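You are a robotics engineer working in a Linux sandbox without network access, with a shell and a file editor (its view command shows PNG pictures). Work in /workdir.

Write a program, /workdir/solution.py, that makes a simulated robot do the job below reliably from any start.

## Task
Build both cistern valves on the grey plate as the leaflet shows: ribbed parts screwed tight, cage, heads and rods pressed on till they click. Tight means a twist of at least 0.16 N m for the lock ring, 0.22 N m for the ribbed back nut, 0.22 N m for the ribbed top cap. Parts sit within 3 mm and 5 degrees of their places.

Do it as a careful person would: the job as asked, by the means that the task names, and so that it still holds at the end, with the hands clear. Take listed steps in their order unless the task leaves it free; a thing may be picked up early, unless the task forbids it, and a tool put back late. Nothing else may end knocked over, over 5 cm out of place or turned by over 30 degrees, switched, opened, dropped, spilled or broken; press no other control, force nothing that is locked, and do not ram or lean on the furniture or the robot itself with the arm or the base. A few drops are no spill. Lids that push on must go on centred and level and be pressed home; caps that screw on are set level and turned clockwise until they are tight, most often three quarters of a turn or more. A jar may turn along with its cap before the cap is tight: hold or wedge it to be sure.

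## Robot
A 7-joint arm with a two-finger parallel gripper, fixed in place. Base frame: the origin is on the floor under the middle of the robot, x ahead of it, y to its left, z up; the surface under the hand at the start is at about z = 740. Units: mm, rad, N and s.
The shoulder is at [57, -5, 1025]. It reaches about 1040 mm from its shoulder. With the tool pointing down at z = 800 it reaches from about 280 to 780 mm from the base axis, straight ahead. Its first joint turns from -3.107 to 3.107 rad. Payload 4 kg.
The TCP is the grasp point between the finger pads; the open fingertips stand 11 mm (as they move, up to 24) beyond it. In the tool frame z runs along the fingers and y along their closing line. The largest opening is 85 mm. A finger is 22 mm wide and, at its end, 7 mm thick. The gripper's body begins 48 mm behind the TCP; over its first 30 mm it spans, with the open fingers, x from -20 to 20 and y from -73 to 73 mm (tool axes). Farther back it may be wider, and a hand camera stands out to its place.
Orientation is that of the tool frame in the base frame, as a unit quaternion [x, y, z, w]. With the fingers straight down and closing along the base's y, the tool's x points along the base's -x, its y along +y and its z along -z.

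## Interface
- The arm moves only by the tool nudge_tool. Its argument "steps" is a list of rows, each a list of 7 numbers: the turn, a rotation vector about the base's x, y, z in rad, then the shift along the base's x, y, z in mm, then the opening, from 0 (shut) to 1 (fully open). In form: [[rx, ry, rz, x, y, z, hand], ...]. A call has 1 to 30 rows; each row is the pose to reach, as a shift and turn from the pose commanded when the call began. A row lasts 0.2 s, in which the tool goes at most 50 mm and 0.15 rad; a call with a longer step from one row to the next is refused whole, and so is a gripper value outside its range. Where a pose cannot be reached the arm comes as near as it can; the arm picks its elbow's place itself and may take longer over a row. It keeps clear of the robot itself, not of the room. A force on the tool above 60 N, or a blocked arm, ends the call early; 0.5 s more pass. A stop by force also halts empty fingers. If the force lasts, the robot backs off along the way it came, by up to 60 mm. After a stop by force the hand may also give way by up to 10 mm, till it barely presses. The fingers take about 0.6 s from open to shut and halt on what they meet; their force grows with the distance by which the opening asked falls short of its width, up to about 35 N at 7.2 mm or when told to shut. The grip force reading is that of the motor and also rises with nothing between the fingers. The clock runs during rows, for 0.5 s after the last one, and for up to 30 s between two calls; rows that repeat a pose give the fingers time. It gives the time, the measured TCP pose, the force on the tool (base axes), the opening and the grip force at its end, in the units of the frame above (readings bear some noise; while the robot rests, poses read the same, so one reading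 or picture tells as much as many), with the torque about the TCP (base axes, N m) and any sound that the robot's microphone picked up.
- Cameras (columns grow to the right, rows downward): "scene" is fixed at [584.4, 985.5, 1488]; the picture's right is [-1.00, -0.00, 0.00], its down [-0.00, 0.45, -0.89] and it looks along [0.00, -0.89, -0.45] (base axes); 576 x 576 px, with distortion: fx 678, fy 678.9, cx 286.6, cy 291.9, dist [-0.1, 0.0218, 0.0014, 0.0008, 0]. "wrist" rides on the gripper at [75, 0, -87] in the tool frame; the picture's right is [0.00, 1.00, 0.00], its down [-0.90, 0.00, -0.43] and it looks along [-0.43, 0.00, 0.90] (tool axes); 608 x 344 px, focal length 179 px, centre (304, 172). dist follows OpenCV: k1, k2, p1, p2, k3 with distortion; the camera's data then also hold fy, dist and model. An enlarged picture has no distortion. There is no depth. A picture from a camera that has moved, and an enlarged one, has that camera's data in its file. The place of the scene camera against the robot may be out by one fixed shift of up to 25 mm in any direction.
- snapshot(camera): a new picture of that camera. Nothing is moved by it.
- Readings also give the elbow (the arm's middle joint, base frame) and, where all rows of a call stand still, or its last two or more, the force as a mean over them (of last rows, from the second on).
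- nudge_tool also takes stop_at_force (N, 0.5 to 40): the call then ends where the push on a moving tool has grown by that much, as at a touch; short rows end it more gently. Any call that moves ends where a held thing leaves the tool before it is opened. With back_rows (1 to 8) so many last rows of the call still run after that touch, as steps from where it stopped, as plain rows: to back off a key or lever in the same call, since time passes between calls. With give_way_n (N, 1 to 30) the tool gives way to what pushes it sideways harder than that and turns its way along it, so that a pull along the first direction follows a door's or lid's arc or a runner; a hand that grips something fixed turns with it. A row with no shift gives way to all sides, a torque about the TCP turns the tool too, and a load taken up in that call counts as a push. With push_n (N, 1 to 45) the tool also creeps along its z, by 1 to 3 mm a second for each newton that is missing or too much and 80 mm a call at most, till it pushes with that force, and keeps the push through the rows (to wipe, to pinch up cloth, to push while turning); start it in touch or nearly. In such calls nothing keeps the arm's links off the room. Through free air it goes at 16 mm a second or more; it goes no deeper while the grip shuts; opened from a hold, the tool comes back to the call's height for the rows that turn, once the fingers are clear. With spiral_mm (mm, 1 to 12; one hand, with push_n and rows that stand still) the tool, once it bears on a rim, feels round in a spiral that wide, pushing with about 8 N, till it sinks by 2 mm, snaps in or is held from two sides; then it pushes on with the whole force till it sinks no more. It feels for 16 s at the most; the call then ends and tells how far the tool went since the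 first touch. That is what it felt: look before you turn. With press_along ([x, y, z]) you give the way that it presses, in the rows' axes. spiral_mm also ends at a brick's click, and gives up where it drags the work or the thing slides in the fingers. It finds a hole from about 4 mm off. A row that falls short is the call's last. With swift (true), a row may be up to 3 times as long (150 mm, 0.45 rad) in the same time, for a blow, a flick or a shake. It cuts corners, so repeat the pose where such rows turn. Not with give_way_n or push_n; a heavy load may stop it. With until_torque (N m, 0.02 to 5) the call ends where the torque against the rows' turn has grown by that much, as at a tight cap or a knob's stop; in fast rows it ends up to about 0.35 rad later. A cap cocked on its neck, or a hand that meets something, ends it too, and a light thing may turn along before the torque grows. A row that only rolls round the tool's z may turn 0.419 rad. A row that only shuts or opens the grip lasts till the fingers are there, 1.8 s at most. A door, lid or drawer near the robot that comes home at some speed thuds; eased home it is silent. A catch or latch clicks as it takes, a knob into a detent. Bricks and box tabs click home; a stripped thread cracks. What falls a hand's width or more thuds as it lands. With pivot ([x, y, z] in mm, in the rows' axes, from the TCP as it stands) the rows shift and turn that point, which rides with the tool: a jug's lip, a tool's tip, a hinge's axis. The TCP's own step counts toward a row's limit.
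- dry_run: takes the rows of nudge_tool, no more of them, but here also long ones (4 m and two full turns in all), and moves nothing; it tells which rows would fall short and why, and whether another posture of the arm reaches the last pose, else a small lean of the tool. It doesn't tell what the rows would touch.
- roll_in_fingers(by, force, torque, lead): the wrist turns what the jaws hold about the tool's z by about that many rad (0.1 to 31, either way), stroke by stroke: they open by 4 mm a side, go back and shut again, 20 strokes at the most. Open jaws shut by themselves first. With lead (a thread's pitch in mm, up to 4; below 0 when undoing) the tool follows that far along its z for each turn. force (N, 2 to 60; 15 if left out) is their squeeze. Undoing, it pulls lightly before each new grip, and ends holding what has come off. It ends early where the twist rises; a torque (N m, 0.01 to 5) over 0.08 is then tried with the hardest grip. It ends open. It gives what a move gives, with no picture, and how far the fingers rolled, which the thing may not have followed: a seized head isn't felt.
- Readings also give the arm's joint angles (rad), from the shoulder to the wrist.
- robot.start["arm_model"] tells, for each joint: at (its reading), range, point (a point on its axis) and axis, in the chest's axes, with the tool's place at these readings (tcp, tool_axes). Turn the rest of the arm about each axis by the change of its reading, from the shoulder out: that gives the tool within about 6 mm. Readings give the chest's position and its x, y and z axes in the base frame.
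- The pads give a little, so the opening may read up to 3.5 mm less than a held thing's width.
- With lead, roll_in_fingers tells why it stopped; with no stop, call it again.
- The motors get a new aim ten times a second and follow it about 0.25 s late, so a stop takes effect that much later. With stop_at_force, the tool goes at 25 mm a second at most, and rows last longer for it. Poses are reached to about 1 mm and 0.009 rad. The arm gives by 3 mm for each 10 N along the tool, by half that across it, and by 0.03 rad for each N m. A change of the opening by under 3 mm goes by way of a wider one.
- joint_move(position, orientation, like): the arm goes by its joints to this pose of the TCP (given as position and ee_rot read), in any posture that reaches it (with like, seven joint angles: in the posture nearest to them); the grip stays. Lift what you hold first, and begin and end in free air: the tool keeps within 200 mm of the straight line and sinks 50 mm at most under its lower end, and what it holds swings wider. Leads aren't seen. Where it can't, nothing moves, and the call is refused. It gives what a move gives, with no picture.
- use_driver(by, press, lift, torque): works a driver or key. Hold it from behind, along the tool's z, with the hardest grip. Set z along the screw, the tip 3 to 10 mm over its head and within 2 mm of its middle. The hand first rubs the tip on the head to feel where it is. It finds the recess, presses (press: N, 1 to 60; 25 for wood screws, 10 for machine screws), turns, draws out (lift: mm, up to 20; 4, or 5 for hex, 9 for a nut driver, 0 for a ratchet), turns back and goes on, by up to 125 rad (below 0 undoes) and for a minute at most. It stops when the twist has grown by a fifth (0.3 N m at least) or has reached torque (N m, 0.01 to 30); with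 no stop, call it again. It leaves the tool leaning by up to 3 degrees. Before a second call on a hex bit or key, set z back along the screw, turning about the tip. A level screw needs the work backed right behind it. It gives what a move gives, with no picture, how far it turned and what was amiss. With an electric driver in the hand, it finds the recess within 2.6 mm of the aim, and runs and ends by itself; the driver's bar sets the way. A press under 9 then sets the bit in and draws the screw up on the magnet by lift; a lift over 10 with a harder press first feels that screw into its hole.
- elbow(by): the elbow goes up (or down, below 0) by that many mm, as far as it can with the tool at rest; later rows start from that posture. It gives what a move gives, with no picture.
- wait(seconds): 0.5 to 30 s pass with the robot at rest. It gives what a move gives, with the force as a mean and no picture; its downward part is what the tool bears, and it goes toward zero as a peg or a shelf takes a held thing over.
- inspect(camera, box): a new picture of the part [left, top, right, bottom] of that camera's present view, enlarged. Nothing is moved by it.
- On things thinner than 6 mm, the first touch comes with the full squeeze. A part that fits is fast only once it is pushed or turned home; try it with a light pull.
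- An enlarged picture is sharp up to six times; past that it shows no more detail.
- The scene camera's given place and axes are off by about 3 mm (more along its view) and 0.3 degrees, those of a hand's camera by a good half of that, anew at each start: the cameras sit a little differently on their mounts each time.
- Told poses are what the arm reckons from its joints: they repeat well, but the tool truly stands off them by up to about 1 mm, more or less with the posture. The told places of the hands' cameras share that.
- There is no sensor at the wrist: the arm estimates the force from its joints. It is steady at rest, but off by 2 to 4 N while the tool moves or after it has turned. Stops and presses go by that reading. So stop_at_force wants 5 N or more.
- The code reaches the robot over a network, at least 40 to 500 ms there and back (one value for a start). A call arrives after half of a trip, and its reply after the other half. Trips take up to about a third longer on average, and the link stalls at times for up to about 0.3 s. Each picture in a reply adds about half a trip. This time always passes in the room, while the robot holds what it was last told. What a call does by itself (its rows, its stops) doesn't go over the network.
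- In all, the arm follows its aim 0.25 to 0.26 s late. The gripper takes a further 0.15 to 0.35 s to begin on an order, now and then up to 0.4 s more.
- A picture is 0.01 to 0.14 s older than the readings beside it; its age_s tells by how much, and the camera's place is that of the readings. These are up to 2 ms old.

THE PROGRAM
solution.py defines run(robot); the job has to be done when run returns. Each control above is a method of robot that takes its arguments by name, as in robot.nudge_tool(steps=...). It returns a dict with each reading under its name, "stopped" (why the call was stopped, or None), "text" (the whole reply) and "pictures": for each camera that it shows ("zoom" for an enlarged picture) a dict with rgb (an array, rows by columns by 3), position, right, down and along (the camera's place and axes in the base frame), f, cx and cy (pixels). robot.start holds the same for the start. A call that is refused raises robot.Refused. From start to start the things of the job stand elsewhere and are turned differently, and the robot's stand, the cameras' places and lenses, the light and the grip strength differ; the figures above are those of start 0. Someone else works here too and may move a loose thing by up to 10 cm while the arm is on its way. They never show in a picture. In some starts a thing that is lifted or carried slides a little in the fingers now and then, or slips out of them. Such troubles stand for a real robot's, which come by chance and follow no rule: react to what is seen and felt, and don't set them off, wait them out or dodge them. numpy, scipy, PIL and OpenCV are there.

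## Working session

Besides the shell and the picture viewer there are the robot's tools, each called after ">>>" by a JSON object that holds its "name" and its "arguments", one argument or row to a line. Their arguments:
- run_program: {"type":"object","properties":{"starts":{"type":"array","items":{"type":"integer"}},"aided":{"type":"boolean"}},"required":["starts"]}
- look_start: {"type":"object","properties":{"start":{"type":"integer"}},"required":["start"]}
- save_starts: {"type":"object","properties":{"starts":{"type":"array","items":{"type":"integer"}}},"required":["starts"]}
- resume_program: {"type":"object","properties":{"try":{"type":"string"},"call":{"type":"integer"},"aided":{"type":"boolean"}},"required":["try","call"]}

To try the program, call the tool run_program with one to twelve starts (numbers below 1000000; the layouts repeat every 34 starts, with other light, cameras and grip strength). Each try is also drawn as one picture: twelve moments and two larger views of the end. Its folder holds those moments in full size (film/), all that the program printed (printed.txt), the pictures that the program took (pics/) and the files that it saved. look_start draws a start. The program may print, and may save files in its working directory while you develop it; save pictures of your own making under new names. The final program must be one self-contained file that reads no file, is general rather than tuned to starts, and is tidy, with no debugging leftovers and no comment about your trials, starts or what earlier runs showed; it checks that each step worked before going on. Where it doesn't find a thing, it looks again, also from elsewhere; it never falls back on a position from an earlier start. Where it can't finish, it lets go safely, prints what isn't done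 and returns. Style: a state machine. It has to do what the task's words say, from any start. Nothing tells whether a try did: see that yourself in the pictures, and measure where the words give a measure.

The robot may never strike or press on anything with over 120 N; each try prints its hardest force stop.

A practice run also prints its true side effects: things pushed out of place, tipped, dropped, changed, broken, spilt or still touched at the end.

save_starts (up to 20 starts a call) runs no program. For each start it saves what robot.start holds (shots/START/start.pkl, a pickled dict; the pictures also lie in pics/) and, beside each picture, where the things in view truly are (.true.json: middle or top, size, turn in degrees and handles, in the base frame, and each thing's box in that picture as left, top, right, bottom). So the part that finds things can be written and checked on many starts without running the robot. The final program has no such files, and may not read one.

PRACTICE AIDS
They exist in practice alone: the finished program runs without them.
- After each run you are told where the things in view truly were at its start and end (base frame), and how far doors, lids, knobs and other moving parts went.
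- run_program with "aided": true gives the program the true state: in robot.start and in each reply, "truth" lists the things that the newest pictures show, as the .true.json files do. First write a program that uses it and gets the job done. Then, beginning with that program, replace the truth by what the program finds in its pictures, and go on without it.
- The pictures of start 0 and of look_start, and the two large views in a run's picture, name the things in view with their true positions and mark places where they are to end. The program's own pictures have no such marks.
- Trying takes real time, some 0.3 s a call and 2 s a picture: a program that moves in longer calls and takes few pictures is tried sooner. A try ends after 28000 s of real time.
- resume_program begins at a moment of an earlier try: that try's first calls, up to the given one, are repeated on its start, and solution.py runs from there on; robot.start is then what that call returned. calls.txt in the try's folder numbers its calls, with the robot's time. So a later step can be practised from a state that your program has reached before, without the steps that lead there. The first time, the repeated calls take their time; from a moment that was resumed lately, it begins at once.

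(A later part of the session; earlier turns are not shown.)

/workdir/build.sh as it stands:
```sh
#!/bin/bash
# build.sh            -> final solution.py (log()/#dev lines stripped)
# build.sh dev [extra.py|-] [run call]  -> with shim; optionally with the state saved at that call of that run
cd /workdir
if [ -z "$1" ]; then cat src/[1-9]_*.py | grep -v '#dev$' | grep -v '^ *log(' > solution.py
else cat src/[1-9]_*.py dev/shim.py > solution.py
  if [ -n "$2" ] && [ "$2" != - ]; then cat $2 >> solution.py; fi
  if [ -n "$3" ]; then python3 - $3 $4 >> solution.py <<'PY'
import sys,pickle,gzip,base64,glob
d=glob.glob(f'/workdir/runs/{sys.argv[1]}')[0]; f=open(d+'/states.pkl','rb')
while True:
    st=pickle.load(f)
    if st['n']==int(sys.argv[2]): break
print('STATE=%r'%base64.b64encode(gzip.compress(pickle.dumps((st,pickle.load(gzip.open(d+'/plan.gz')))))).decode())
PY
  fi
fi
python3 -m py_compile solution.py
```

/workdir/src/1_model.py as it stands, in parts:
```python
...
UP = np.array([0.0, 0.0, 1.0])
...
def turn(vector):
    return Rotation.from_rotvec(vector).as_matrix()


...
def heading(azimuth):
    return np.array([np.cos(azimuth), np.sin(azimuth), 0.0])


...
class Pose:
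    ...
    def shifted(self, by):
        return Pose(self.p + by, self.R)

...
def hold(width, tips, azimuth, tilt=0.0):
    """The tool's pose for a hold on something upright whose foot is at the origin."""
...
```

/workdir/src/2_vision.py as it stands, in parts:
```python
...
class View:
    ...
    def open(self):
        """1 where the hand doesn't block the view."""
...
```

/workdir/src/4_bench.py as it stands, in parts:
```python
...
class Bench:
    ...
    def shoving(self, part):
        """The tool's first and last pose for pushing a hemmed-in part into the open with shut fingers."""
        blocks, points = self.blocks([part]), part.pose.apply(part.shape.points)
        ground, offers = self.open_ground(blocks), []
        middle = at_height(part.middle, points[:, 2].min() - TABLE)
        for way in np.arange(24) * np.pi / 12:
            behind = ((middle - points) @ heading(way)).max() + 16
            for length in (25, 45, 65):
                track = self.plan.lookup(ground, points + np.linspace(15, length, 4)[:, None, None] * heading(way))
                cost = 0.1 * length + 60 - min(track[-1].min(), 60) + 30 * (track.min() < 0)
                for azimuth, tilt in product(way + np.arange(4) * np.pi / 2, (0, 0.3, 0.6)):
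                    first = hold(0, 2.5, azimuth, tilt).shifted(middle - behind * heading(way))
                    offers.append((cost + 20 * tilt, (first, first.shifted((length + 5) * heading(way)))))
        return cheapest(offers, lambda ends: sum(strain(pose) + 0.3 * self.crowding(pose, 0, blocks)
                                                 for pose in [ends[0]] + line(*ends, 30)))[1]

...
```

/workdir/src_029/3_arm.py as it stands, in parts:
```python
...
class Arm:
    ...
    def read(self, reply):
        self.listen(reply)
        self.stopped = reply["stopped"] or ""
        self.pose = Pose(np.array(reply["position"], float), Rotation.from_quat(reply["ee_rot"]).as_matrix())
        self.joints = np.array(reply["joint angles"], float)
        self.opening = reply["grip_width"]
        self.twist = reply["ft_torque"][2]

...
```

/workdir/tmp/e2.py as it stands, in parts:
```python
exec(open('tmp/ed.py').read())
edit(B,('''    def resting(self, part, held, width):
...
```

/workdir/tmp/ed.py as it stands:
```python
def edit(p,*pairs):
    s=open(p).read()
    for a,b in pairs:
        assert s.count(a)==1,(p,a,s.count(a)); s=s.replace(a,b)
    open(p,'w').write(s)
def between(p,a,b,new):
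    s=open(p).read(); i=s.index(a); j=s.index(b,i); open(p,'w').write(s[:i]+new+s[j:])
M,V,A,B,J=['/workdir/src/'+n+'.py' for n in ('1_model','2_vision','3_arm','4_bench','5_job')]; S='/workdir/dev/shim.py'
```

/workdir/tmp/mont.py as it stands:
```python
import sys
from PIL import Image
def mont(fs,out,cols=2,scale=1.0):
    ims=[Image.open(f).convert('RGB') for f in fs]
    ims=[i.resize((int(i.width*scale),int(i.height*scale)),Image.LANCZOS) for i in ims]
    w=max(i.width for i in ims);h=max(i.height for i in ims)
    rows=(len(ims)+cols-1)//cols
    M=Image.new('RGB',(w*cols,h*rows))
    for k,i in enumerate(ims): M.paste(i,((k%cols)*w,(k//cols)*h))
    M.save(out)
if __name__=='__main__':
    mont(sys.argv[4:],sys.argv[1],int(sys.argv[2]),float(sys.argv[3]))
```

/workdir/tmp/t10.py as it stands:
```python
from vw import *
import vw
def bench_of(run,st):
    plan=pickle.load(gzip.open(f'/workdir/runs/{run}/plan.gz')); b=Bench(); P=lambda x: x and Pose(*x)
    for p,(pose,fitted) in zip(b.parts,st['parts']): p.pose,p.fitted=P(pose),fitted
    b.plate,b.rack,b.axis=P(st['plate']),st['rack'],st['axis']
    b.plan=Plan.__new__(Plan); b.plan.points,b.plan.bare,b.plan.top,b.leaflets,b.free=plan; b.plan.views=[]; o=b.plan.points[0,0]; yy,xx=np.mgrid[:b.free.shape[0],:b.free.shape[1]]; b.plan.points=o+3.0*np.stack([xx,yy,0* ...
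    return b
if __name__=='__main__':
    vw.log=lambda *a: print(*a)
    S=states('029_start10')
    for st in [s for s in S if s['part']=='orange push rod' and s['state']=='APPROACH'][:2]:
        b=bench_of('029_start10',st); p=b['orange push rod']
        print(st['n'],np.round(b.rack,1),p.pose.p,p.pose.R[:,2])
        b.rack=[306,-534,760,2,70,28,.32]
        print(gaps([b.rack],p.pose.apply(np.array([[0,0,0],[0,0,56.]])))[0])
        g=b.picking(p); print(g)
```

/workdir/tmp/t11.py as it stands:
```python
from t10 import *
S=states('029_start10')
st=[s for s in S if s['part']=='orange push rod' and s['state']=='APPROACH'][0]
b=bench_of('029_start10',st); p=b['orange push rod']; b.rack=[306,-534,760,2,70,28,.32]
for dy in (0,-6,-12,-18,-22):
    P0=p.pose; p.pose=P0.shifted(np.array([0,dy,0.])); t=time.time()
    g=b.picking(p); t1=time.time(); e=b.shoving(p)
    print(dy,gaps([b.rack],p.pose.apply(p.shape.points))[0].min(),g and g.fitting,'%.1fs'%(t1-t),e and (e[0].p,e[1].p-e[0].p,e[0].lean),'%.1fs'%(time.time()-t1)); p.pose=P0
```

```bash
cd /workdir && cat > tmp/e3.py <<'EOF'
exec(open('tmp/ed.py').read())
edit(B,('''                for azimuth, tilt in product(way + np.arange(4) * np.pi / 2, (0, 0.3, 0.6)):
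                    first = hold(0, 2.5, azimuth, tilt).shifted(middle - behind * heading(way))
                    offers.append((cost + 20 * tilt, (first, first.shifted((length + 5) * heading(way)))))
''','''                for azimuth, tilt, aside in product(way + np.arange(4) * np.pi / 2, (0, 0.3, 0.6), (0, 8, -8)):
                    first = hold(0, 2.5, azimuth, tilt).shifted(middle + turn(way * UP) @ [-behind, aside, 0])
                    last = first.shifted((length + 5) * heading(way))
                    offers.append((cost + 20 * tilt + abs(aside), (first, last)))
'''))
EOF
python3 tmp/e3.py && cd tmp && python3 t11.py && cd .. && ./build.sh dev
```

```text
0 21.00105966637436 True 0.2s (array([ 386.71, -484.16,  767.51]), array([-60.62,  35.  ,   0.  ]), np.float64(3.141592653589793)) 0.8s
-6 15.305647157879719 True 0.2s (array([ 390.71, -483.24,  767.51]), array([-60.62,  35.  ,   0.  ]), np.float64(3.141592653589793)) 1.1s
-12 9.61023464938507 None 0.6s (array([ 390.54, -489.53,  769.68]), array([-60.62,  35.  ,   0.  ]), np.float64(2.8415926535897933)) 1.8s
-18 3.914822140890429 None 0.6s (array([ 305.71, -485.26,  767.51]), array([67.61, 18.12,  0.  ]), np.float64(3.141592653589793)) 2.6s
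-22 0.11788046856066359 None 0.6s (array([ 309.85, -466.19,  767.51]), array([28.98, -7.76,  0.  ]), np.float64(3.141592653589793)) 3.7s
```

>>> {"name": "run_program", "arguments": {
  "starts": [0,5,10,12,14,15,16,17],
  "aided": true
}}

```text
start 0: the program ran to its end; ended at 1602 s after 661 calls; force stops 0; side effects: none; picture: runs/031_start0/film.png
truly, at the start (base frame, mm): flush seal middle [728.0, -267.0, 747.0], turned -31.0 degrees; overflow pipe middle [532.0, -157.0, 807.0], turned 49.0 degrees; weight ring middle [828.0, 34.0, 746.0], turned 113.0 degrees; yellow float middle [449.0, -137.0, 758.0], turned 77.0 degrees; rubber washer middle [560.0, -448.0, 744.0], turned -164.0 degrees; blue float middle [336.0, -304.0, 764.0], turned 171.0 degrees; inlet filter middle [186.0, -562.0, 758.0], turned -175.0 degrees; diaphragm plug middle [217.0, -519.0, 751.0], turned -55.0 degrees; valve cage middle [839.0, -227.0, 796.0], turned 45.0 degrees; lock ring middle [663.0, -113.0, 749.0], turned 167.0 degrees; rod head middle [893.0, -159.0, 758.0], turned 116.0 degrees; green push rod middle [674.0, -381.0, 768.0], turned -2.0 degrees; orange push rod middle [333.0, -668.0, 768.0], turned 141.0 degrees; ribbed back nut middle [192.0, -413.0, 748.0], turned 9.0 degrees; inlet head middle [430.0, -238.0, 764.0], turned 70.0 degrees; ribbed top cap middle [426.0, -461.0, 748.0], turned -170.0 degrees
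truly, at the end (base frame, mm): overflow pipe middle [565.0, -283.0, 843.0], turned 40.0 degrees; weight ring middle [566.0, -282.0, 786.0], turned 72.0 degrees; yellow float middle [565.0, -283.0, 810.0], turned 70.0 degrees; rubber washer middle [492.0, -357.0, 764.0], turned -157.0 degrees; blue float middle [492.0, -356.0, 809.0], turned -180.0 degrees; diaphragm plug middle [491.0, -358.0, 907.0], turned -84.0 degrees; valve cage middle [566.0, -283.0, 820.0], turned 130.0 degrees; lock ring middle [566.0, -283.0, 870.0], turned -111.0 degrees; rod head middle [565.0, -283.0, 915.0], turned -135.0 degrees; green push rod middle [575.0, -273.0, 949.0], turned -2.0 degrees; orange push rod middle [555.0, -293.0, 949.0], turned -106.0 degrees; ribbed back nut middle [491.0, -357.0, 777.0], turned 16.0 degrees; inlet head middle [491.0, -357.0, 882.0], turned 4.0 degrees; ribbed top cap middle [491.0, -357.0, 900.0], turned 96.0 degrees
Both valves are built.

start 5: the program ran to its end; ended at 1653 s after 694 calls; force stops 0; side effects: none; picture: runs/031_start5/film.png
truly, at the start (base frame, mm): flush seal middle [656.0, -497.0, 747.0], turned 6.0 degrees; overflow pipe middle [767.0, -59.0, 807.0], turned 80.0 degrees; weight ring middle [629.0, -259.0, 746.0], turned -13.0 degrees; yellow float middle [572.0, -191.0, 758.0], turned 5.0 degrees; rubber washer middle [377.0, -398.0, 744.0], turned -77.0 degrees; blue float middle [360.0, -301.0, 764.0], turned 79.0 degrees; inlet filter middle [564.0, -514.0, 758.0], turned 17.0 degrees; diaphragm plug middle [284.0, -474.0, 751.0], turned -137.0 degrees; valve cage middle [755.0, -215.0, 796.0], turned -27.0 degrees; lock ring middle [431.0, -204.0, 749.0], turned 10.0 degrees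; rod head middle [637.0, -75.0, 758.0], turned 118.0 degrees; green push rod middle [323.0, -433.0, 768.0], turned 95.0 degrees; orange push rod middle [219.0, -778.0, 768.0], turned -10.0 degrees; ribbed back nut middle [491.0, -295.0, 748.0], turned 93.0 degrees; inlet head middle [247.0, -672.0, 764.0], turned 79.0 degrees; ribbed top cap middle [120.0, -550.0, 748.0], turned -71.0 degrees
truly, at the end (base frame, mm): overflow pipe middle [565.0, -354.0, 843.0], turned 47.0 degrees; weight ring middle [566.0, -354.0, 786.0], turned -27.0 degrees; yellow float middle [566.0, -353.0, 810.0], turned -9.0 degrees; rubber washer middle [491.0, -429.0, 764.0], turned -120.0 degrees; blue float middle [492.0, -428.0, 809.0], turned 80.0 degrees; diaphragm plug middle [490.0, -428.0, 907.0], turned 126.0 degrees; valve cage middle [566.0, -354.0, 820.0], turned 13.0 degrees; lock ring middle [566.0, -354.0, 870.0], turned 60.0 degrees; rod head middle [565.0, -354.0, 915.0], turned -136.0 degrees; green push rod middle [576.0, -344.0, 949.0], turned 120.0 degrees; orange push rod middle [555.0, -363.0, 949.0], turned -65.0 degrees; ribbed back nut middle [491.0, -428.0, 777.0], turned 69.0 degrees; inlet head middle [491.0, -428.0, 882.0], turned -23.0 degrees; ribbed top cap middle [491.0, -428.0, 900.0], turned 173.0 degrees
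Both valves are built.

start 10: the program ran to its end; ended at 1946 s after 802 calls; force stops 0; side effects: none; picture: runs/031_start10/film.png
truly, at the start (base frame, mm): flush seal middle [682.0, -249.0, 747.0], turned -30.0 degrees; overflow pipe middle [336.0, -172.0, 807.0], turned -72.0 degrees; weight ring middle [585.0, -7.0, 746.0], turned -30.0 degrees; yellow float middle [671.0, 125.0, 758.0], turned -114.0 degrees; rubber washer middle [426.0, -458.0, 744.0], turned 63.0 degrees; blue float middle [171.0, -425.0, 764.0], turned 105.0 degrees; inlet filter middle [387.0, -565.0, 758.0], turned 144.0 degrees; diaphragm plug middle [243.0, -390.0, 751.0], turned 7.0 degrees; valve cage middle [833.0, 3.0, 796.0], turned 78.0 degrees; lock ring middle [530.0, -110.0, 749.0], turned 96.0 degrees; rod head middle [637.0, -161.0, 758.0], turned 174.0 degrees; green push rod middle [640.0, -388.0, 768.0], turned -168.0 degrees; orange push rod middle [316.0, -487.0, 758.0], turned 12.0 degrees; ribbed back nut middle [532.0, -448.0, 748.0], turned -171.0 degrees; inlet head middle [571.0, -376.0, 764.0], turned -161.0 degrees; ribbed top cap middle [105.0, -508.0, 748.0], turned -126.0 degrees
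truly, at the end (base frame, mm): overflow pipe middle [530.0, -247.0, 843.0], turned -69.0 degrees; weight ring middle [530.0, -248.0, 786.0], turned -61.0 degrees; yellow float middle [529.0, -247.0, 810.0], turned -151.0 degrees; rubber washer middle [456.0, -322.0, 764.0], turned 65.0 degrees; blue float middle [456.0, -322.0, 809.0], turned 138.0 degrees; diaphragm plug middle [455.0, -323.0, 906.0], turned -77.0 degrees; valve cage middle [530.0, -248.0, 820.0], turned 152.0 degrees; lock ring middle [530.0, -248.0, 870.0], turned -175.0 degrees; rod head middle [530.0, -247.0, 915.0], turned -135.0 degrees; green push rod middle [540.0, -237.0, 949.0], turned 65.0 degrees; orange push rod middle [520.0, -257.0, 949.0], turned 127.0 degrees; ribbed back nut middle [456.0, -322.0, 777.0], turned -153.0 degrees; inlet head middle [456.0, -322.0, 882.0], turned -176.0 degrees; ribbed top cap middle [456.0, -322.0, 900.0], turned 155.0 degrees
Both valves are built.

start 12: the program ran to its end; ended at 1907 s after 747 calls; force stops 0; side effects: none; picture: runs/031_start12/film.png
truly, at the start (base frame, mm): flush seal middle [697.0, -295.0, 747.0], turned -163.0 degrees; overflow pipe middle [699.0, 40.0, 807.0], turned -8.0 degrees; weight ring middle [610.0, -84.0, 746.0], turned -169.0 degrees; yellow float middle [661.0, -437.0, 758.0], turned -13.0 degrees; rubber washer middle [560.0, -503.0, 744.0], turned -43.0 degrees; blue float middle [180.0, -601.0, 764.0], turned 10.0 degrees; inlet filter middle [394.0, -333.0, 758.0], turned -39.0 degrees; diaphragm plug middle [317.0, -347.0, 751.0], turned -134.0 degrees; valve cage middle [659.0, -167.0, 796.0], turned 12.0 degrees; lock ring middle [763.0, -41.0, 749.0], turned -160.0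 degrees; rod head middle [885.0, -50.0, 758.0], turned -148.0 degrees; green push rod middle [445.0, -756.0, 768.0], turned -85.0 degrees; orange push rod middle [546.0, -234.0, 768.0], turned 24.0 degrees; ribbed back nut middle [439.0, -398.0, 748.0], turned 56.0 degrees; inlet head middle [303.0, -717.0, 764.0], turned -140.0 degrees; ribbed top cap middle [309.0, -455.0, 748.0], turned 117.0 degrees
truly, at the end (base frame, mm): overflow pipe middle [601.0, -318.0, 843.0], turned -45.0 degrees; weight ring middle [601.0, -318.0, 786.0], turned 178.0 degrees; yellow float middle [601.0, -318.0, 810.0], turned -8.0 degrees; rubber washer middle [526.0, -392.0, 764.0], turned -55.0 degrees; blue float middle [527.0, -392.0, 809.0], turned 51.0 degrees; diaphragm plug middle [526.0, -393.0, 906.0], turned 23.0 degrees; valve cage middle [601.0, -318.0, 820.0], turned 142.0 degrees; lock ring middle [601.0, -318.0, 870.0], turned -46.0 degrees; rod head middle [601.0, -318.0, 915.0], turned -135.0 degrees; green push rod middle [611.0, -309.0, 949.0], turned -52.0 degrees; orange push rod middle [591.0, -328.0, 949.0], turned 169.0 degrees; ribbed back nut middle [527.0, -393.0, 777.0], turned 174.0 degrees; inlet head middle [527.0, -393.0, 882.0], turned 34.0 degrees; ribbed top cap middle [527.0, -393.0, 900.0], turned -95.0 degrees
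Both valves are built.

start 14: the program ran to its end; ended at 1674 s after 764 calls; force stops 0; side effects: none; picture: runs/031_start14/film.png
truly, at the start (base frame, mm): flush seal middle [503.0, 419.0, 747.0], turned -148.0 degrees; overflow pipe middle [411.0, 208.0, 807.0], turned 17.0 degrees; weight ring middle [188.0, 527.0, 746.0], turned -32.0 degrees; yellow float middle [274.0, 673.0, 758.0], turned 61.0 degrees; rubber washer middle [808.0, 144.0, 744.0], turned 34.0 degrees; blue float middle [506.0, 95.0, 764.0], turned -129.0 degrees; inlet filter middle [719.0, 281.0, 758.0], turned 132.0 degrees; diaphragm plug middle [621.0, -28.0, 751.0], turned 78.0 degrees; valve cage middle [272.0, 357.0, 796.0], turned 94.0 degrees; lock ring middle [421.0, 514.0, 749.0], turned -157.0 degrees; rod head middle [325.0, 264.0, 758.0], turned -39.0 degrees; green push rod middle [707.0, 339.0, 768.0], turned -5.0 degrees; orange push rod middle [451.0, 168.0, 768.0], turned 0.0 degrees; ribbed back nut middle [842.0, -39.0, 748.0], turned 80.0 degrees; inlet head middle [673.0, 145.0, 764.0], turned -178.0 degrees; ribbed top cap middle [711.0, 18.0, 748.0], turned -2.0 degrees
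truly, at the end (base frame, mm): overflow pipe middle [460.0, 318.0, 843.0], turned -12.0 degrees; weight ring middle [459.0, 318.0, 786.0], turned -107.0 degrees; yellow float middle [459.0, 317.0, 810.0], turned -13.0 degrees; rubber washer middle [534.0, 244.0, 764.0], turned 57.0 degrees; blue float middle [535.0, 244.0, 809.0], turned -110.0 degrees; diaphragm plug middle [534.0, 244.0, 907.0], turned 51.0 degrees; valve cage middle [460.0, 318.0, 820.0], turned -153.0 degrees; lock ring middle [460.0, 318.0, 870.0], turned -79.0 degrees; rod head middle [460.0, 318.0, 915.0], turned -44.0 degrees; green push rod middle [450.0, 328.0, 949.0], turned 150.0 degrees; orange push rod middle [470.0, 308.0, 949.0], turned -53.0 degrees; ribbed back nut middle [534.0, 244.0, 777.0], turned 107.0 degrees; inlet head middle [534.0, 244.0, 882.0], turned 141.0 degrees; ribbed top cap middle [534.0, 243.0, 900.0], turned -65.0 degrees; rod stand middle [687.0, 258.0, 750.0], turned -55.0 degrees
Both valves are built.

start 15: the program ran to its end; ended at 1684 s after 746 calls; force stops 0; side effects: none; picture: runs/031_start15/film.png
truly, at the start (base frame, mm): flush seal middle [463.0, -71.0, 747.0], turned -26.0 degrees; overflow pipe middle [564.0, -19.0, 807.0], turned -43.0 degrees; weight ring middle [709.0, -25.0, 746.0], turned -138.0 degrees; yellow float middle [768.0, -124.0, 758.0], turned -91.0 degrees; rubber washer middle [305.0, -551.0, 744.0], turned -142.0 degrees; blue float middle [687.0, -332.0, 764.0], turned 77.0 degrees; inlet filter middle [298.0, -288.0, 758.0], turned -16.0 degrees; diaphragm plug middle [309.0, -468.0, 751.0], turned -136.0 degrees; valve cage middle [735.0, -262.0, 796.0], turned 48.0 degrees; lock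 ring middle [912.0, 154.0, 749.0], turned -41.0 degrees; rod head middle [722.0, 90.0, 758.0], turned 61.0 degrees; green push rod middle [335.0, -216.0, 768.0], turned -70.0 degrees; orange push rod middle [157.0, -394.0, 768.0], turned 9.0 degrees; ribbed back nut middle [424.0, -301.0, 748.0], turned -72.0 degrees; inlet head middle [575.0, -389.0, 764.0], turned -34.0 degrees; ribbed top cap middle [373.0, -179.0, 748.0], turned -129.0 degrees
truly, at the end (base frame, mm): overflow pipe middle [602.0, -177.0, 843.0], turned -63.0 degrees; weight ring middle [601.0, -177.0, 786.0], turned -166.0 degrees; yellow float middle [601.0, -177.0, 810.0], turned -91.0 degrees; rubber washer middle [527.0, -250.0, 764.0], turned -92.0 degrees; blue float middle [527.0, -251.0, 809.0], turned -42.0 degrees; diaphragm plug middle [109.0, -528.0, 751.0], turned 155.0 degrees; valve cage middle [601.0, -177.0, 820.0], turned 148.0 degrees; lock ring middle [601.0, -177.0, 870.0], turned 4.0 degrees; rod head middle [722.0, 90.0, 758.0], turned 61.0 degrees; green push rod middle [335.0, -216.0, 768.0], turned -70.0 degrees; orange push rod middle [157.0, -394.0, 768.0], turned 9.0 degrees; ribbed back nut middle [527.0, -251.0, 777.0], turned -89.0 degrees; inlet head middle [526.0, -251.0, 882.0], turned -24.0 degrees; ribbed top cap middle [373.0, -179.0, 748.0], turned -129.0 degrees
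Stopped, since the step APPROACH keeps failing. Not done: diaphragm plug, ribbed top cap, rod head, green push rod, orange push rod.

start 16: the program ran to its end; ended at 1701 s after 794 calls; force stops 0; side effects: none; picture: runs/031_start16/film.png
truly, at the start (base frame, mm): flush seal middle [710.0, -291.0, 747.0], turned -106.0 degrees; overflow pipe middle [751.0, -48.0, 807.0], turned -153.0 degrees; weight ring middle [878.0, -67.0, 746.0], turned 115.0 degrees; yellow float middle [692.0, 66.0, 758.0], turned -147.0 degrees; rubber washer middle [318.0, -220.0, 744.0], turned 58.0 degrees; blue float middle [446.0, -121.0, 764.0], turned 50.0 degrees; inlet filter middle [583.0, -320.0, 758.0], turned 152.0 degrees; diaphragm plug middle [559.0, -456.0, 751.0], turned 87.0 degrees; valve cage middle [784.0, -204.0, 796.0], turned 40.0 degrees; lock ring middle [662.0, -150.0, 749.0], turned -11.0 degrees; rod head middle [506.0, -68.0, 758.0], turned -89.0 degrees; green push rod middle [525.0, -142.0, 768.0], turned 88.0 degrees; orange push rod middle [361.0, -355.0, 768.0], turned -91.0 degrees; ribbed back nut middle [254.0, -413.0, 748.0], turned -81.0 degrees; inlet head middle [177.0, -479.0, 764.0], turned 143.0 degrees; ribbed top cap middle [247.0, -617.0, 748.0], turned 29.0 degrees
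truly, at the end (base frame, mm): overflow pipe middle [565.0, -212.0, 843.0], turned -169.0 degrees; weight ring middle [565.0, -212.0, 786.0], turned 119.0 degrees; yellow float middle [565.0, -213.0, 810.0], turned -176.0 degrees; rubber washer middle [492.0, -286.0, 764.0], turned 73.0 degrees; blue float middle [491.0, -287.0, 809.0], turned 36.0 degrees; diaphragm plug middle [491.0, -286.0, 906.0], turned -96.0 degrees; valve cage middle [566.0, -212.0, 820.0], turned 131.0 degrees; lock ring middle [566.0, -212.0, 870.0], turned 93.0 degrees; rod head middle [565.0, -212.0, 915.0], turned -135.0 degrees; green push rod middle [575.0, -202.0, 949.0], turned 81.0 degrees; orange push rod middle [555.0, -222.0, 949.0], turned 7.0 degrees; ribbed back nut middle [491.0, -286.0, 777.0], turned -60.0 degrees; inlet head middle [491.0, -287.0, 882.0], turned 138.0 degrees; ribbed top cap middle [491.0, -287.0, 900.0], turned -1.0 degrees
Both valves are built.

start 17: the program ran to its end; ended at 1699 s after 750 calls; force stops 0; side effects: none; picture: runs/031_start17/film.png
truly, at the start (base frame, mm): flush seal middle [928.0, -111.0, 747.0], turned 113.0 degrees; overflow pipe middle [685.0, -287.0, 807.0], turned 180.0 degrees; weight ring middle [804.0, -150.0, 746.0], turned 114.0 degrees; yellow float middle [550.0, -110.0, 758.0], turned -169.0 degrees; rubber washer middle [344.0, -303.0, 744.0], turned 102.0 degrees; blue float middle [433.0, -325.0, 764.0], turned -127.0 degrees; inlet filter middle [477.0, -429.0, 758.0], turned 3.0 degrees; diaphragm plug middle [224.0, -444.0, 751.0], turned 165.0 degrees; valve cage middle [738.0, -61.0, 796.0], turned 168.0 degrees; lock ring middle [854.0, 4.0, 749.0], turned 142.0 degrees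; rod head middle [615.0, -34.0, 758.0], turned -115.0 degrees; green push rod middle [511.0, -177.0, 768.0], turned 73.0 degrees; orange push rod middle [397.0, -397.0, 768.0], turned 75.0 degrees; ribbed back nut middle [232.0, -333.0, 748.0], turned 118.0 degrees; inlet head middle [350.0, -646.0, 764.0], turned -117.0 degrees; ribbed top cap middle [310.0, -524.0, 748.0], turned -109.0 degrees
truly, at the end (base frame, mm): overflow pipe middle [636.0, -213.0, 843.0], turned 172.0 degrees; weight ring middle [636.0, -212.0, 786.0], turned 98.0 degrees; yellow float middle [635.0, -213.0, 810.0], turned 155.0 degrees; rubber washer middle [562.0, -287.0, 764.0], turned 118.0 degrees; blue float middle [562.0, -287.0, 809.0], turned -103.0 degrees; diaphragm plug middle [562.0, -286.0, 906.0], turned -88.0 degrees; valve cage middle [636.0, -212.0, 820.0], turned -89.0 degrees; lock ring middle [636.0, -212.0, 870.0], turned -124.0 degrees; rod head middle [636.0, -213.0, 915.0], turned -135.0 degrees; green push rod middle [646.0, -203.0, 949.0], turned 90.0 degrees; orange push rod middle [626.0, -223.0, 949.0], turned 172.0 degrees; ribbed back nut middle [562.0, -286.0, 777.0], turned 128.0 degrees; inlet head middle [562.0, -287.0, 882.0], turned 1.0 degrees; ribbed top cap middle [562.0, -287.0, 900.0], turned -37.0 degrees
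Both valves are built.
```

```bash
cd /workdir; for s in 15 14; do echo "#### $s"; tmp/E 031_start$s; done
```

```text
#### 15
27 rectangle (101.0, 55.0) 0.91687196 (([567., -213., 740.]), 0.77)
27 rectangle (70.0, 28.0) 0.9142151 (([432., -474., 740.]), 0.805)
111 stroke 2.10 39.33 0
115 stroke 2.10 38.66 0
119 stroke 2.10 37.99 0
123 stroke 2.10 37.33 0
127 stroke 0.95 37.03 0
131 stroke 2.10 36.36 0
135 stroke 2.10 35.69 0
139 stroke 2.10 35.02 0
143 stroke 2.10 34.35 0
148 stroke 2.10 33.68 0
152 stroke 2.10 33.01 0
156 stroke 1.03 32.69 0
160 stroke 2.10 32.02 0
164 stroke 2.10 31.35 0
168 stroke 2.10 30.68 0
172 stroke 2.10 30.01 0
176 stroke 1.77 29.45 0
180 stroke 2.10 29 0
185 stroke 2.10 29 0
191 stroke 0.64 29 1
196 stroke 0.39 29 2
201 stroke 0.12 29 3
476 == RECOVER diaphragm plug 1 c2
479 dropped diaphragm plug T[386.0, -420.0, 751.0] foot 0 yaw -131 tilt 0
479 == SEARCH diaphragm plug 1 c2
511 tumbled diaphragm plug [385.72 -419.35 751.65] 0.78 179.38 T[-0.1 0.7 -12.5] foot 0 yaw -131 tilt 0
511 == APPROACH diaphragm plug 2 c2
519 == SET_DOWN diaphragm plug 1 c2
533 tumbled diaphragm plug [104.38 -530.86 756.46] 0.44 147.15 T[0.2 -0.1 -6.1] foot -12 yaw -73 tilt 121
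533 == APPROACH diaphragm plug 3 c2
542 == SET_DOWN diaphragm plug 2 c2
556 tumbled diaphragm plug [105.33 -531.46 764.91] 0.75 179.89 T[0.4 0.7 -13. ] foot 0 yaw -158 tilt 0
556 == CHOOSE diaphragm plug 2 c2
556 == APPROACH diaphragm plug 4 c2
564 == SET_DOWN diaphragm plug 3 c2
565 !REFUSED joint_move it found no way there; nothing moved {'position': [76.45182613624567, -536.5887950265723, 806.2811242751993], 'like': [-1.9775
579 tumbled diaphragm plug [105.34 -530.68 756.5 ] 0.77 120.80 T[-0.1 0.5 -0.8] foot -9 yaw 113 tilt 121
579 == CHOOSE diaphragm plug 3 c2
579 == APPROACH diaphragm plug 5 c2
588 == SET_DOWN diaphragm plug 4 c2
589 !REFUSED joint_move it found no way there; nothing moved {'position': [93.99856038507038, -518.042625413417, 795.1567574866173], 'like': [-1.82394
591 == RECOVER diaphragm plug 2 c2
594 dropped diaphragm plug T[115.0, -559.0, 751.0] foot -8 yaw 99 tilt 121
594 == SEARCH diaphragm plug 1 c2
626 tumbled diaphragm plug [114.19 -560.19 751.65] 0.78 120.73 T[-0.1 0.8 -1. ] foot -8 yaw 99 tilt 121
626 == APPROACH diaphragm plug 6 c2
634 == SET_DOWN diaphragm plug 5 c2
648 tumbled diaphragm plug [104.86 -530.88 765.34] 0.78 179.50 T[-0.1 0.9 -12.5] foot 0 yaw 27 tilt 0
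648 == CHOOSE diaphragm plug 4 c2
648 == APPROACH diaphragm plug 7 c2
656 == SET_DOWN diaphragm plug 6 c2
657 !REFUSED joint_move it found no way there; nothing moved {'position': [123.88242984384695, -513.2452914219314, 796.2901522645064], 'like': [-1.012
671 tumbled diaphragm plug [104.55 -531.47 755.94] 0.76 120.74 T[-0.4 0.9 -0.8] foot -9 yaw 23 tilt 121
671 == CHOOSE diaphragm plug 5 c2
671 == APPROACH diaphragm plug 8 c2
679 == SET_DOWN diaphragm plug 7 c2
693 tumbled diaphragm plug [105.14 -531.33 762.52] 0.77 179.43 T[0.4 1. -12.4] foot 0 yaw 128 tilt 0
693 == CHOOSE diaphragm plug 6 c2
693 == APPROACH diaphragm plug 9 c2
701 == SET_DOWN diaphragm plug 8 c2
702 !REFUSED joint_move it found no way there; nothing moved {'position': [123.99221606957997, -513.1620734870135, 795.5680952596676], 'like': [-1.010
716 tumbled diaphragm plug [104.62 -531.43 755.92] 0.75 120.82 T[-0.4 1.3 -0.9] foot -12 yaw -67 tilt 121
716 == CHOOSE diaphragm plug 7 c2
716 == APPROACH diaphragm plug 10 c2
724 == SET_DOWN diaphragm plug 9 c2
725 !REFUSED joint_move it found no way there; nothing moved {'position': [119.72196372105279, -517.1714694799737, 809.7286683115401], 'like': [-1.025
739 tumbled diaphragm plug [104.43 -530.34 761.71] 0.77 179.81 T[-0.5 1.2 -12.5] foot 0 yaw 155 tilt 0
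739 == CHOOSE diaphragm plug 8 c2
739 Traceback (most recent call last):
 File "solution.py", line 1844, in run
 job.run()
 ~~~~~~~^^
 File "solution.py", line 1926, in _jrun
 _Jrun(j,setup(j,state) or state)
 ~~~~~^^^^^^^^^^^^^^^^^^^^^^^^^^^
 File "solution.py", line 1290, in run
 raise Trouble(f"the step {state.name} keeps failing")
<run_path>.Trouble: the step APPROACH keeps failing

741 END
#### 14
5 !REFUSED joint_move it found no way there; nothing moved {'position': [42.254821957901456, 399.60619196435664, 1100.0], 'like': [1.6151738363728, 0.
6 !REFUSED joint_move it found no way there; nothing moved {'position': [42.254821957901456, 399.60619196435664, 1100.0], 'like': [1.6151738363728, 0.
26 rectangle (101.0, 55.0) 0.8675339 (([498., 282., 740.]), 2.345)
26 rectangle (70.0, 28.0) 0.90483403 (([687., 258., 740.]), 2.205)
110 stroke 2.10 39.33 0
114 stroke 2.10 38.66 0
118 stroke 2.10 37.99 0
122 stroke 2.10 37.33 0
126 stroke 2.10 36.66 0
130 stroke 2.10 35.99 0
134 stroke 2.10 35.32 0
139 stroke 2.10 34.65 0
143 stroke 2.10 33.98 0
147 stroke 2.10 33.32 0
151 stroke 2.10 32.65 0
155 stroke 2.10 31.98 0
159 stroke 2.10 31.31 0
163 stroke 2.10 30.64 0
167 stroke 2.10 29.97 0
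171 stroke 2.10 29.30 0
175 stroke 2.10 29 0
181 stroke 2.10 29 0
186 stroke 0.31 29 1
191 stroke 0.03 29 2
196 stroke 0.38 29 3
357 == RECOVER valve cage 1 c1
360 dropped valve cage T[271.0, 358.0, 796.0] foot 0 yaw 117 tilt 0
360 == SEARCH valve cage 1 c1
364 !REFUSED joint_move it found no way there; nothing moved {'position': [42.254821957901456, 399.60619196435664, 1100.0], 'like': [1.6151738363728, 
365 !REFUSED joint_move it found no way there; nothing moved {'position': [42.254821957901456, 399.60619196435664, 1100.0], 'like': [1.6151738363728, 
391 tumbled valve cage [270.41 358.42 796.1 ] 0.59 0.18 T[-0.6 0.5 0.1] foot 0 yaw 117 tilt 0
391 == APPROACH valve cage 2 c1
418 == APPROACH lock ring 2 c2
421 == SEARCH lock ring 1 c2
425 !REFUSED joint_move it found no way there; nothing moved {'position': [42.254821957901456, 399.60619196435664, 1100.0], 'like': [1.6151738363728, 
426 !REFUSED joint_move it found no way there; nothing moved {'position': [42.254821957901456, 399.60619196435664, 1100.0], 'like': [1.6151738363728, 
452 tumbled lock ring [357.17 539.77 749.75] 0.68 0.35 T[-0.4 0.5 0.5] foot 0 yaw -156 tilt 0
452 == APPROACH lock ring 3 c2
523 == TIGHTEN_RING lock ring 2 c1
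649 twist 0.62
650 eased ribbed top cap REL 154.00 base -13.00 117.00 T[1.7 1.3 -0.9] foot 152 yaw 141 tilt 3
758 END
```

```bash
cd /workdir && sed -i 's/\\|wedged/\\|stroke\\|rectangle\\|wedged/' tmp/E && for s in 0 5 10 12 16 17; do echo "#### $s"; tmp/E 031_start$s | cut -c1-130; done
```

```text
#### 0
550 twist 0.76
551 eased ribbed top cap REL 92.00 base -137.00 116.00 T[-0.3 -2.4 0.3] foot 151 yaw -45 tilt 3
661 END
#### 5
457 == TIGHTEN_RING lock ring 2 c1
586 twist 1.10
587 eased ribbed top cap REL 195.00 base -135.00 118.00 T[0.8 -0.9 -1.2] foot 152 yaw 60 tilt 3
694 END
#### 10
313 == APPROACH yellow float 2 c0
316 == SEARCH yellow float 1 c0
348 tumbled yellow float [711.52 82.57 758.05] 0.75 179.94 T[0.7 0.6 0.3] foot 0 yaw -116 tilt 0
356 tumbled orange push rod [321. -501. 767.] 0.69 57.26 T[0.2 0.1 -0. ] foot -5 yaw 12 tilt 57
356 == APPROACH yellow float 3 c0
391 == RECOVER inlet head 1 c0
394 dropped inlet head T[548.0, -424.0, 757.0] foot -7 yaw -179 tilt 84
394 == SEARCH inlet head 1 c0
426 tumbled inlet head [549. -420. 758.6] 0.67 83.63 T[0.2 0.6 -0.1] foot -7 yaw -179 tilt 84
426 == APPROACH inlet head 2 c0
437 !REFUSED joint_move it found no way there; nothing moved {'position': [442.2709225919414, -324.08447420331004, 992.76514125075
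437 !REFUSED joint_move it found no way there; nothing moved {'position': [491.683317027066, -309.37054726566214, 956.894950964010
446 blocked inlet head T[3. -0.1 0.5] foot 135 yaw -70 tilt 2
447 == LINE_UP inlet head 2 c0
452 blocked inlet head T[3.2 0.6 0.7] foot 135 yaw -70 tilt 3
453 == LINE_UP inlet head 3 c0
458 blocked inlet head T[2.6 0.4 0.6] foot 135 yaw -70 tilt 2
459 == LINE_UP inlet head 4 c0
464 blocked inlet head T[2.6 0.2 0.3] foot 135 yaw -70 tilt 2
465 == LINE_UP inlet head 5 c0
470 blocked inlet head T[3.5 0.5 0.7] foot 135 yaw -70 tilt 2
471 == LINE_UP inlet head 6 c0
476 blocked inlet head T[2.6 0.4 0.2] foot 135 yaw -70 tilt 2
477 == LINE_UP inlet head 7 c0
693 twist 0.60
694 eased ribbed top cap REL 331.00 base 43.00 117.00 T[1.7 0.2 -0.8] foot 152 yaw 14 tilt 2
800 END
#### 12
43 == SEARCH rubber washer 1 c0
73 tumbled rubber washer [585.17 -549.08 744.5 ] 0.75 179.81 T[-0.1 1.8 0.5] foot 0 yaw -44 tilt 0
73 == APPROACH rubber washer 2 c0
597 twist 0.29
598 eased ribbed top cap REL 232.00 base 152.00 117.00 T[0.1 2. 0.6] foot 152 yaw 24 tilt 1
609 == TIGHTEN_CAP ribbed top cap 2 c2
624 twist 0.35
625 eased ribbed top cap REL 231.00 base -99.00 118.00 T[1.1 1.8 0.9] foot 152 yaw 132 tilt 1
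688 == ALIGN rod head 1 c3
694 == CHECK rod head 3 c3
747 END
#### 16
94 == APPROACH ribbed back nut 2 c0
97 == SEARCH ribbed back nut 1 c0
130 tumbled ribbed back nut [166.8 -384.67 748.25] 0.64 0.25 T[0.1 0.3 -0.1] foot 0 yaw -87 tilt 0
130 == APPROACH ribbed back nut 3 c0
140 == RECOVER ribbed back nut 1 c0
143 dropped ribbed back nut T[167.0, -385.0, 748.0] foot 0 yaw -73 tilt 0
143 == SEARCH ribbed back nut 1 c0
176 tumbled ribbed back nut [167.04 -385.32 748.25] 0.63 0.17 T[0.3 -0.3 0. ] foot 0 yaw -73 tilt 0
176 == APPROACH ribbed back nut 4 c0
465 == RECOVER lock ring 1 c2
468 dropped lock ring REL 336.00 base 33.00 24.00 T[662.0, -151.0, 749.0] foot 0 yaw 9 tilt 0
468 == SEARCH lock ring 1 c2
501 tumbled lock ring [662.09 -151.64 749.75] 0.70 0.38 T[0.5 -0.4 0.8] foot 0 yaw 9 tilt 0
501 == APPROACH lock ring 2 c2
684 twist 0.51
685 eased ribbed top cap REL 221.00 base 8.00 117.00 T[-0.1 0.9 0.5] foot 152 yaw -131 tilt 1
794 END
#### 17
94 == APPROACH ribbed back nut 2 c0
567 twist 0.03
568 eased ribbed top cap REL 328.00 base 84.00 118.00 T[-0.7 2. -0.9] foot 152 yaw 52 tilt 2
579 == TIGHTEN_CAP ribbed top cap 2 c2
594 twist 0.98
595 eased ribbed top cap REL 322.00 base -139.00 117.00 T[0.7 -0.3 -0.9] foot 152 yaw -177 tilt 2
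624 == RECOVER rod head 1 c2
627 dropped rod head T[634.0, -34.0, 758.0] foot 0 yaw -102 tilt 0
627 == SEARCH rod head 1 c2
659 tumbled rod head [634.25 -34.41 758. ] 0.70 0.15 T[0.2 -0.2 -0.2] foot 0 yaw -102 tilt 0
659 == APPROACH rod head 2 c2
750 END
```

```bash
cd /workdir && for s in 0 5 10 12 14 15 16 17; do echo -n "$s grip $(grep -m1 -A1 'gripped ribbed back' runs/031_start$s/log.txt | tail -1 | sed 's/.* w [0-9.]* \([0-9.]*\).*/\1/'): "; grep -E '^[0-9]+ (stroke|wound)' runs/031_start$s/log.txt | awk '$2=="stroke"{s=$3"/"$5} $2=="wound"{for(i=1;i<=NF;i++) if($i=="yaw") printf "%s:%s ", s, $(i+1); s="-"}'; echo; done
```

```text
0 grip 34.60: 2.10/0:167 2.10/0:48 0.40/1:26 0.22/2:19 0.26/3:19 -:16 
5 grip 27.20: 1.82/0:-101 1.82/0:157 1.34/0:80 0.36/1:70 0.26/2:69 0.33/3:69 -:69 
10 grip 43.70: 2.10/0:-30 1.83/0:-135 0.16/1:-149 0.04/2:-149 0.05/3:-150 -:-153 
12 grip 23.20: 1.82/0:-50 1.82/0:-158 0.35/1:178 1.25/1:175 0.46/2:175 0.40/3:175 -:174 
14 grip 38.60: 2.10/0:-117 2.10/0:123 0.31/1:117 0.03/2:121 0.38/3:113 -:107 
15 grip 32.70: 2.10/0:71 2.10/0:-43 0.64/1:-73 0.39/2:-87 0.12/3:-82 -:-89 
16 grip 39.00: 2.10/0:73 2.10/0:-47 0.04/1:-44 0.10/2:-44 0.14/3:-46 -:-60 
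17 grip 35.70: 2.10/0:-93 1.10/0:-157 0.97/0:148 0.33/1:131 0.01/2:131 0.01/3:131 -:128 
```

```bash
cd /workdir && tmp/S 031_start10 426 490 170 | grep -v blocked | cut -c1-170 | head -40; cd runs/031_start10; python3 ../../tmp/mont.py /tmp/m.png 3 1 $(ls v04[2-4]*_{loose,gripped,held,blocked}.jpg | sort | head -6)
```

```text
426 tumbled inlet head [549. -420. 758.6] 0.67 83.63 TRUE d [0.2 0.6 -0.1] foot -7 yaw -179 tilt 84
426 tumbled inlet head [549. -420. 758.6] 0.67 83.63 TRUE d [0.2 0.6 -0.1] foot -7 yaw -179 tilt 84
426 tumbled inlet head [549. -420. 758.6] 0.67 83.63 TRUE d [0.2 0.6 -0.1] foot -7 yaw -179 tilt 84
426 == APPROACH inlet head 2 clicks 0 real 958
426 hold 13.17 ((0.0, 53), 0.05956214894440448, ([-0.75, 1.13, 0. , 0.85, -0.05, 1.21, 2.33]))
431 loose inlet head 0.66 [-0.05 -0.11 0. ] TRUE d [0.2 0.5 -0.1] foot -7 yaw -179 tilt 84
431 == PICK inlet head 2 clicks 0 real 976
433 loose inlet head 0.70 [-0.03 0.17 0. ] TRUE d [0.1 0.7 -0.1] foot -7 yaw -179 tilt 84
435 gripped inlet head TRUE d [-0.2 0.7 -0.1] foot -7 yaw -179 tilt 84
436 == CARRY inlet head 2 clicks 0 real 983
437 !REFUSED joint_move it found no way there; nothing moved {'position': [442.2709225919414, -324.08447420331004, 992.7651412507514], 'like': [-1.3563395497441455, 0.718
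437 !REFUSED joint_move it found no way there; nothing moved {'position': [491.683317027066, -309.37054726566214, 956.8949509640104], 'like': [-1.0552825011706897, 0.8747
441 == LINE_UP inlet head 1 clicks 0 real 1006
442 held inlet head 0.00 [-1.51 -0.24 3.43] TRUE d [3. -0.2 0.6] foot 168 yaw -70 tilt 0
443 == INSERT inlet head 1 clicks 0 real 1011
444 insert foot 135.83 low 122.30
445 insert foot 135.89 low 122.30
447 == LINE_UP inlet head 2 clicks 0 real 1020
448 held inlet head 0.00 [0.14 -0.07 0.31] TRUE d [3.1 0.3 0.1] foot 160 yaw -70 tilt 2
449 == INSERT inlet head 2 clicks 0 real 1023
450 insert foot 136.02 low 122.30
451 insert foot 136.02 low 122.30
453 == LINE_UP inlet head 3 clicks 0 real 1032
454 held inlet head 0.00 [0.03 0.15 -0.3 ] TRUE d [2.7 0.2 0. ] foot 160 yaw -70 tilt 3
455 == INSERT inlet head 3 clicks 0 real 1036
456 insert foot 135.92 low 122.30
457 insert foot 135.92 low 122.30
459 == LINE_UP inlet head 4 clicks 0 real 1045
460 held inlet head 0.00 [0.28 -0.01 0.05] TRUE d [2.7 -0.1 0.3] foot 161 yaw -70 tilt 2
461 == INSERT inlet head 4 clicks 0 real 1048
462 insert foot 135.68 low 122.30
463 insert foot 135.68 low 122.30
465 == LINE_UP inlet head 5 clicks 0 real 1057
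466 held inlet head 0.00 [-0.41 -0.09 0.19] TRUE d [2.6 0.1 0.1] foot 160 yaw -70 tilt 3
467 == INSERT inlet head 5 clicks 0 real 1061
468 insert foot 136.04 low 122.30
469 insert foot 136.04 low 122.30
471 == LINE_UP inlet head 6 clicks 0 real 1070
472 held inlet head 0.00 [0.25 -0.02 -0.21] TRUE d [3. 0.5 0.2] foot 160 yaw -70 tilt 2
473 == INSERT inlet head 6 clicks 0 real 1074
```

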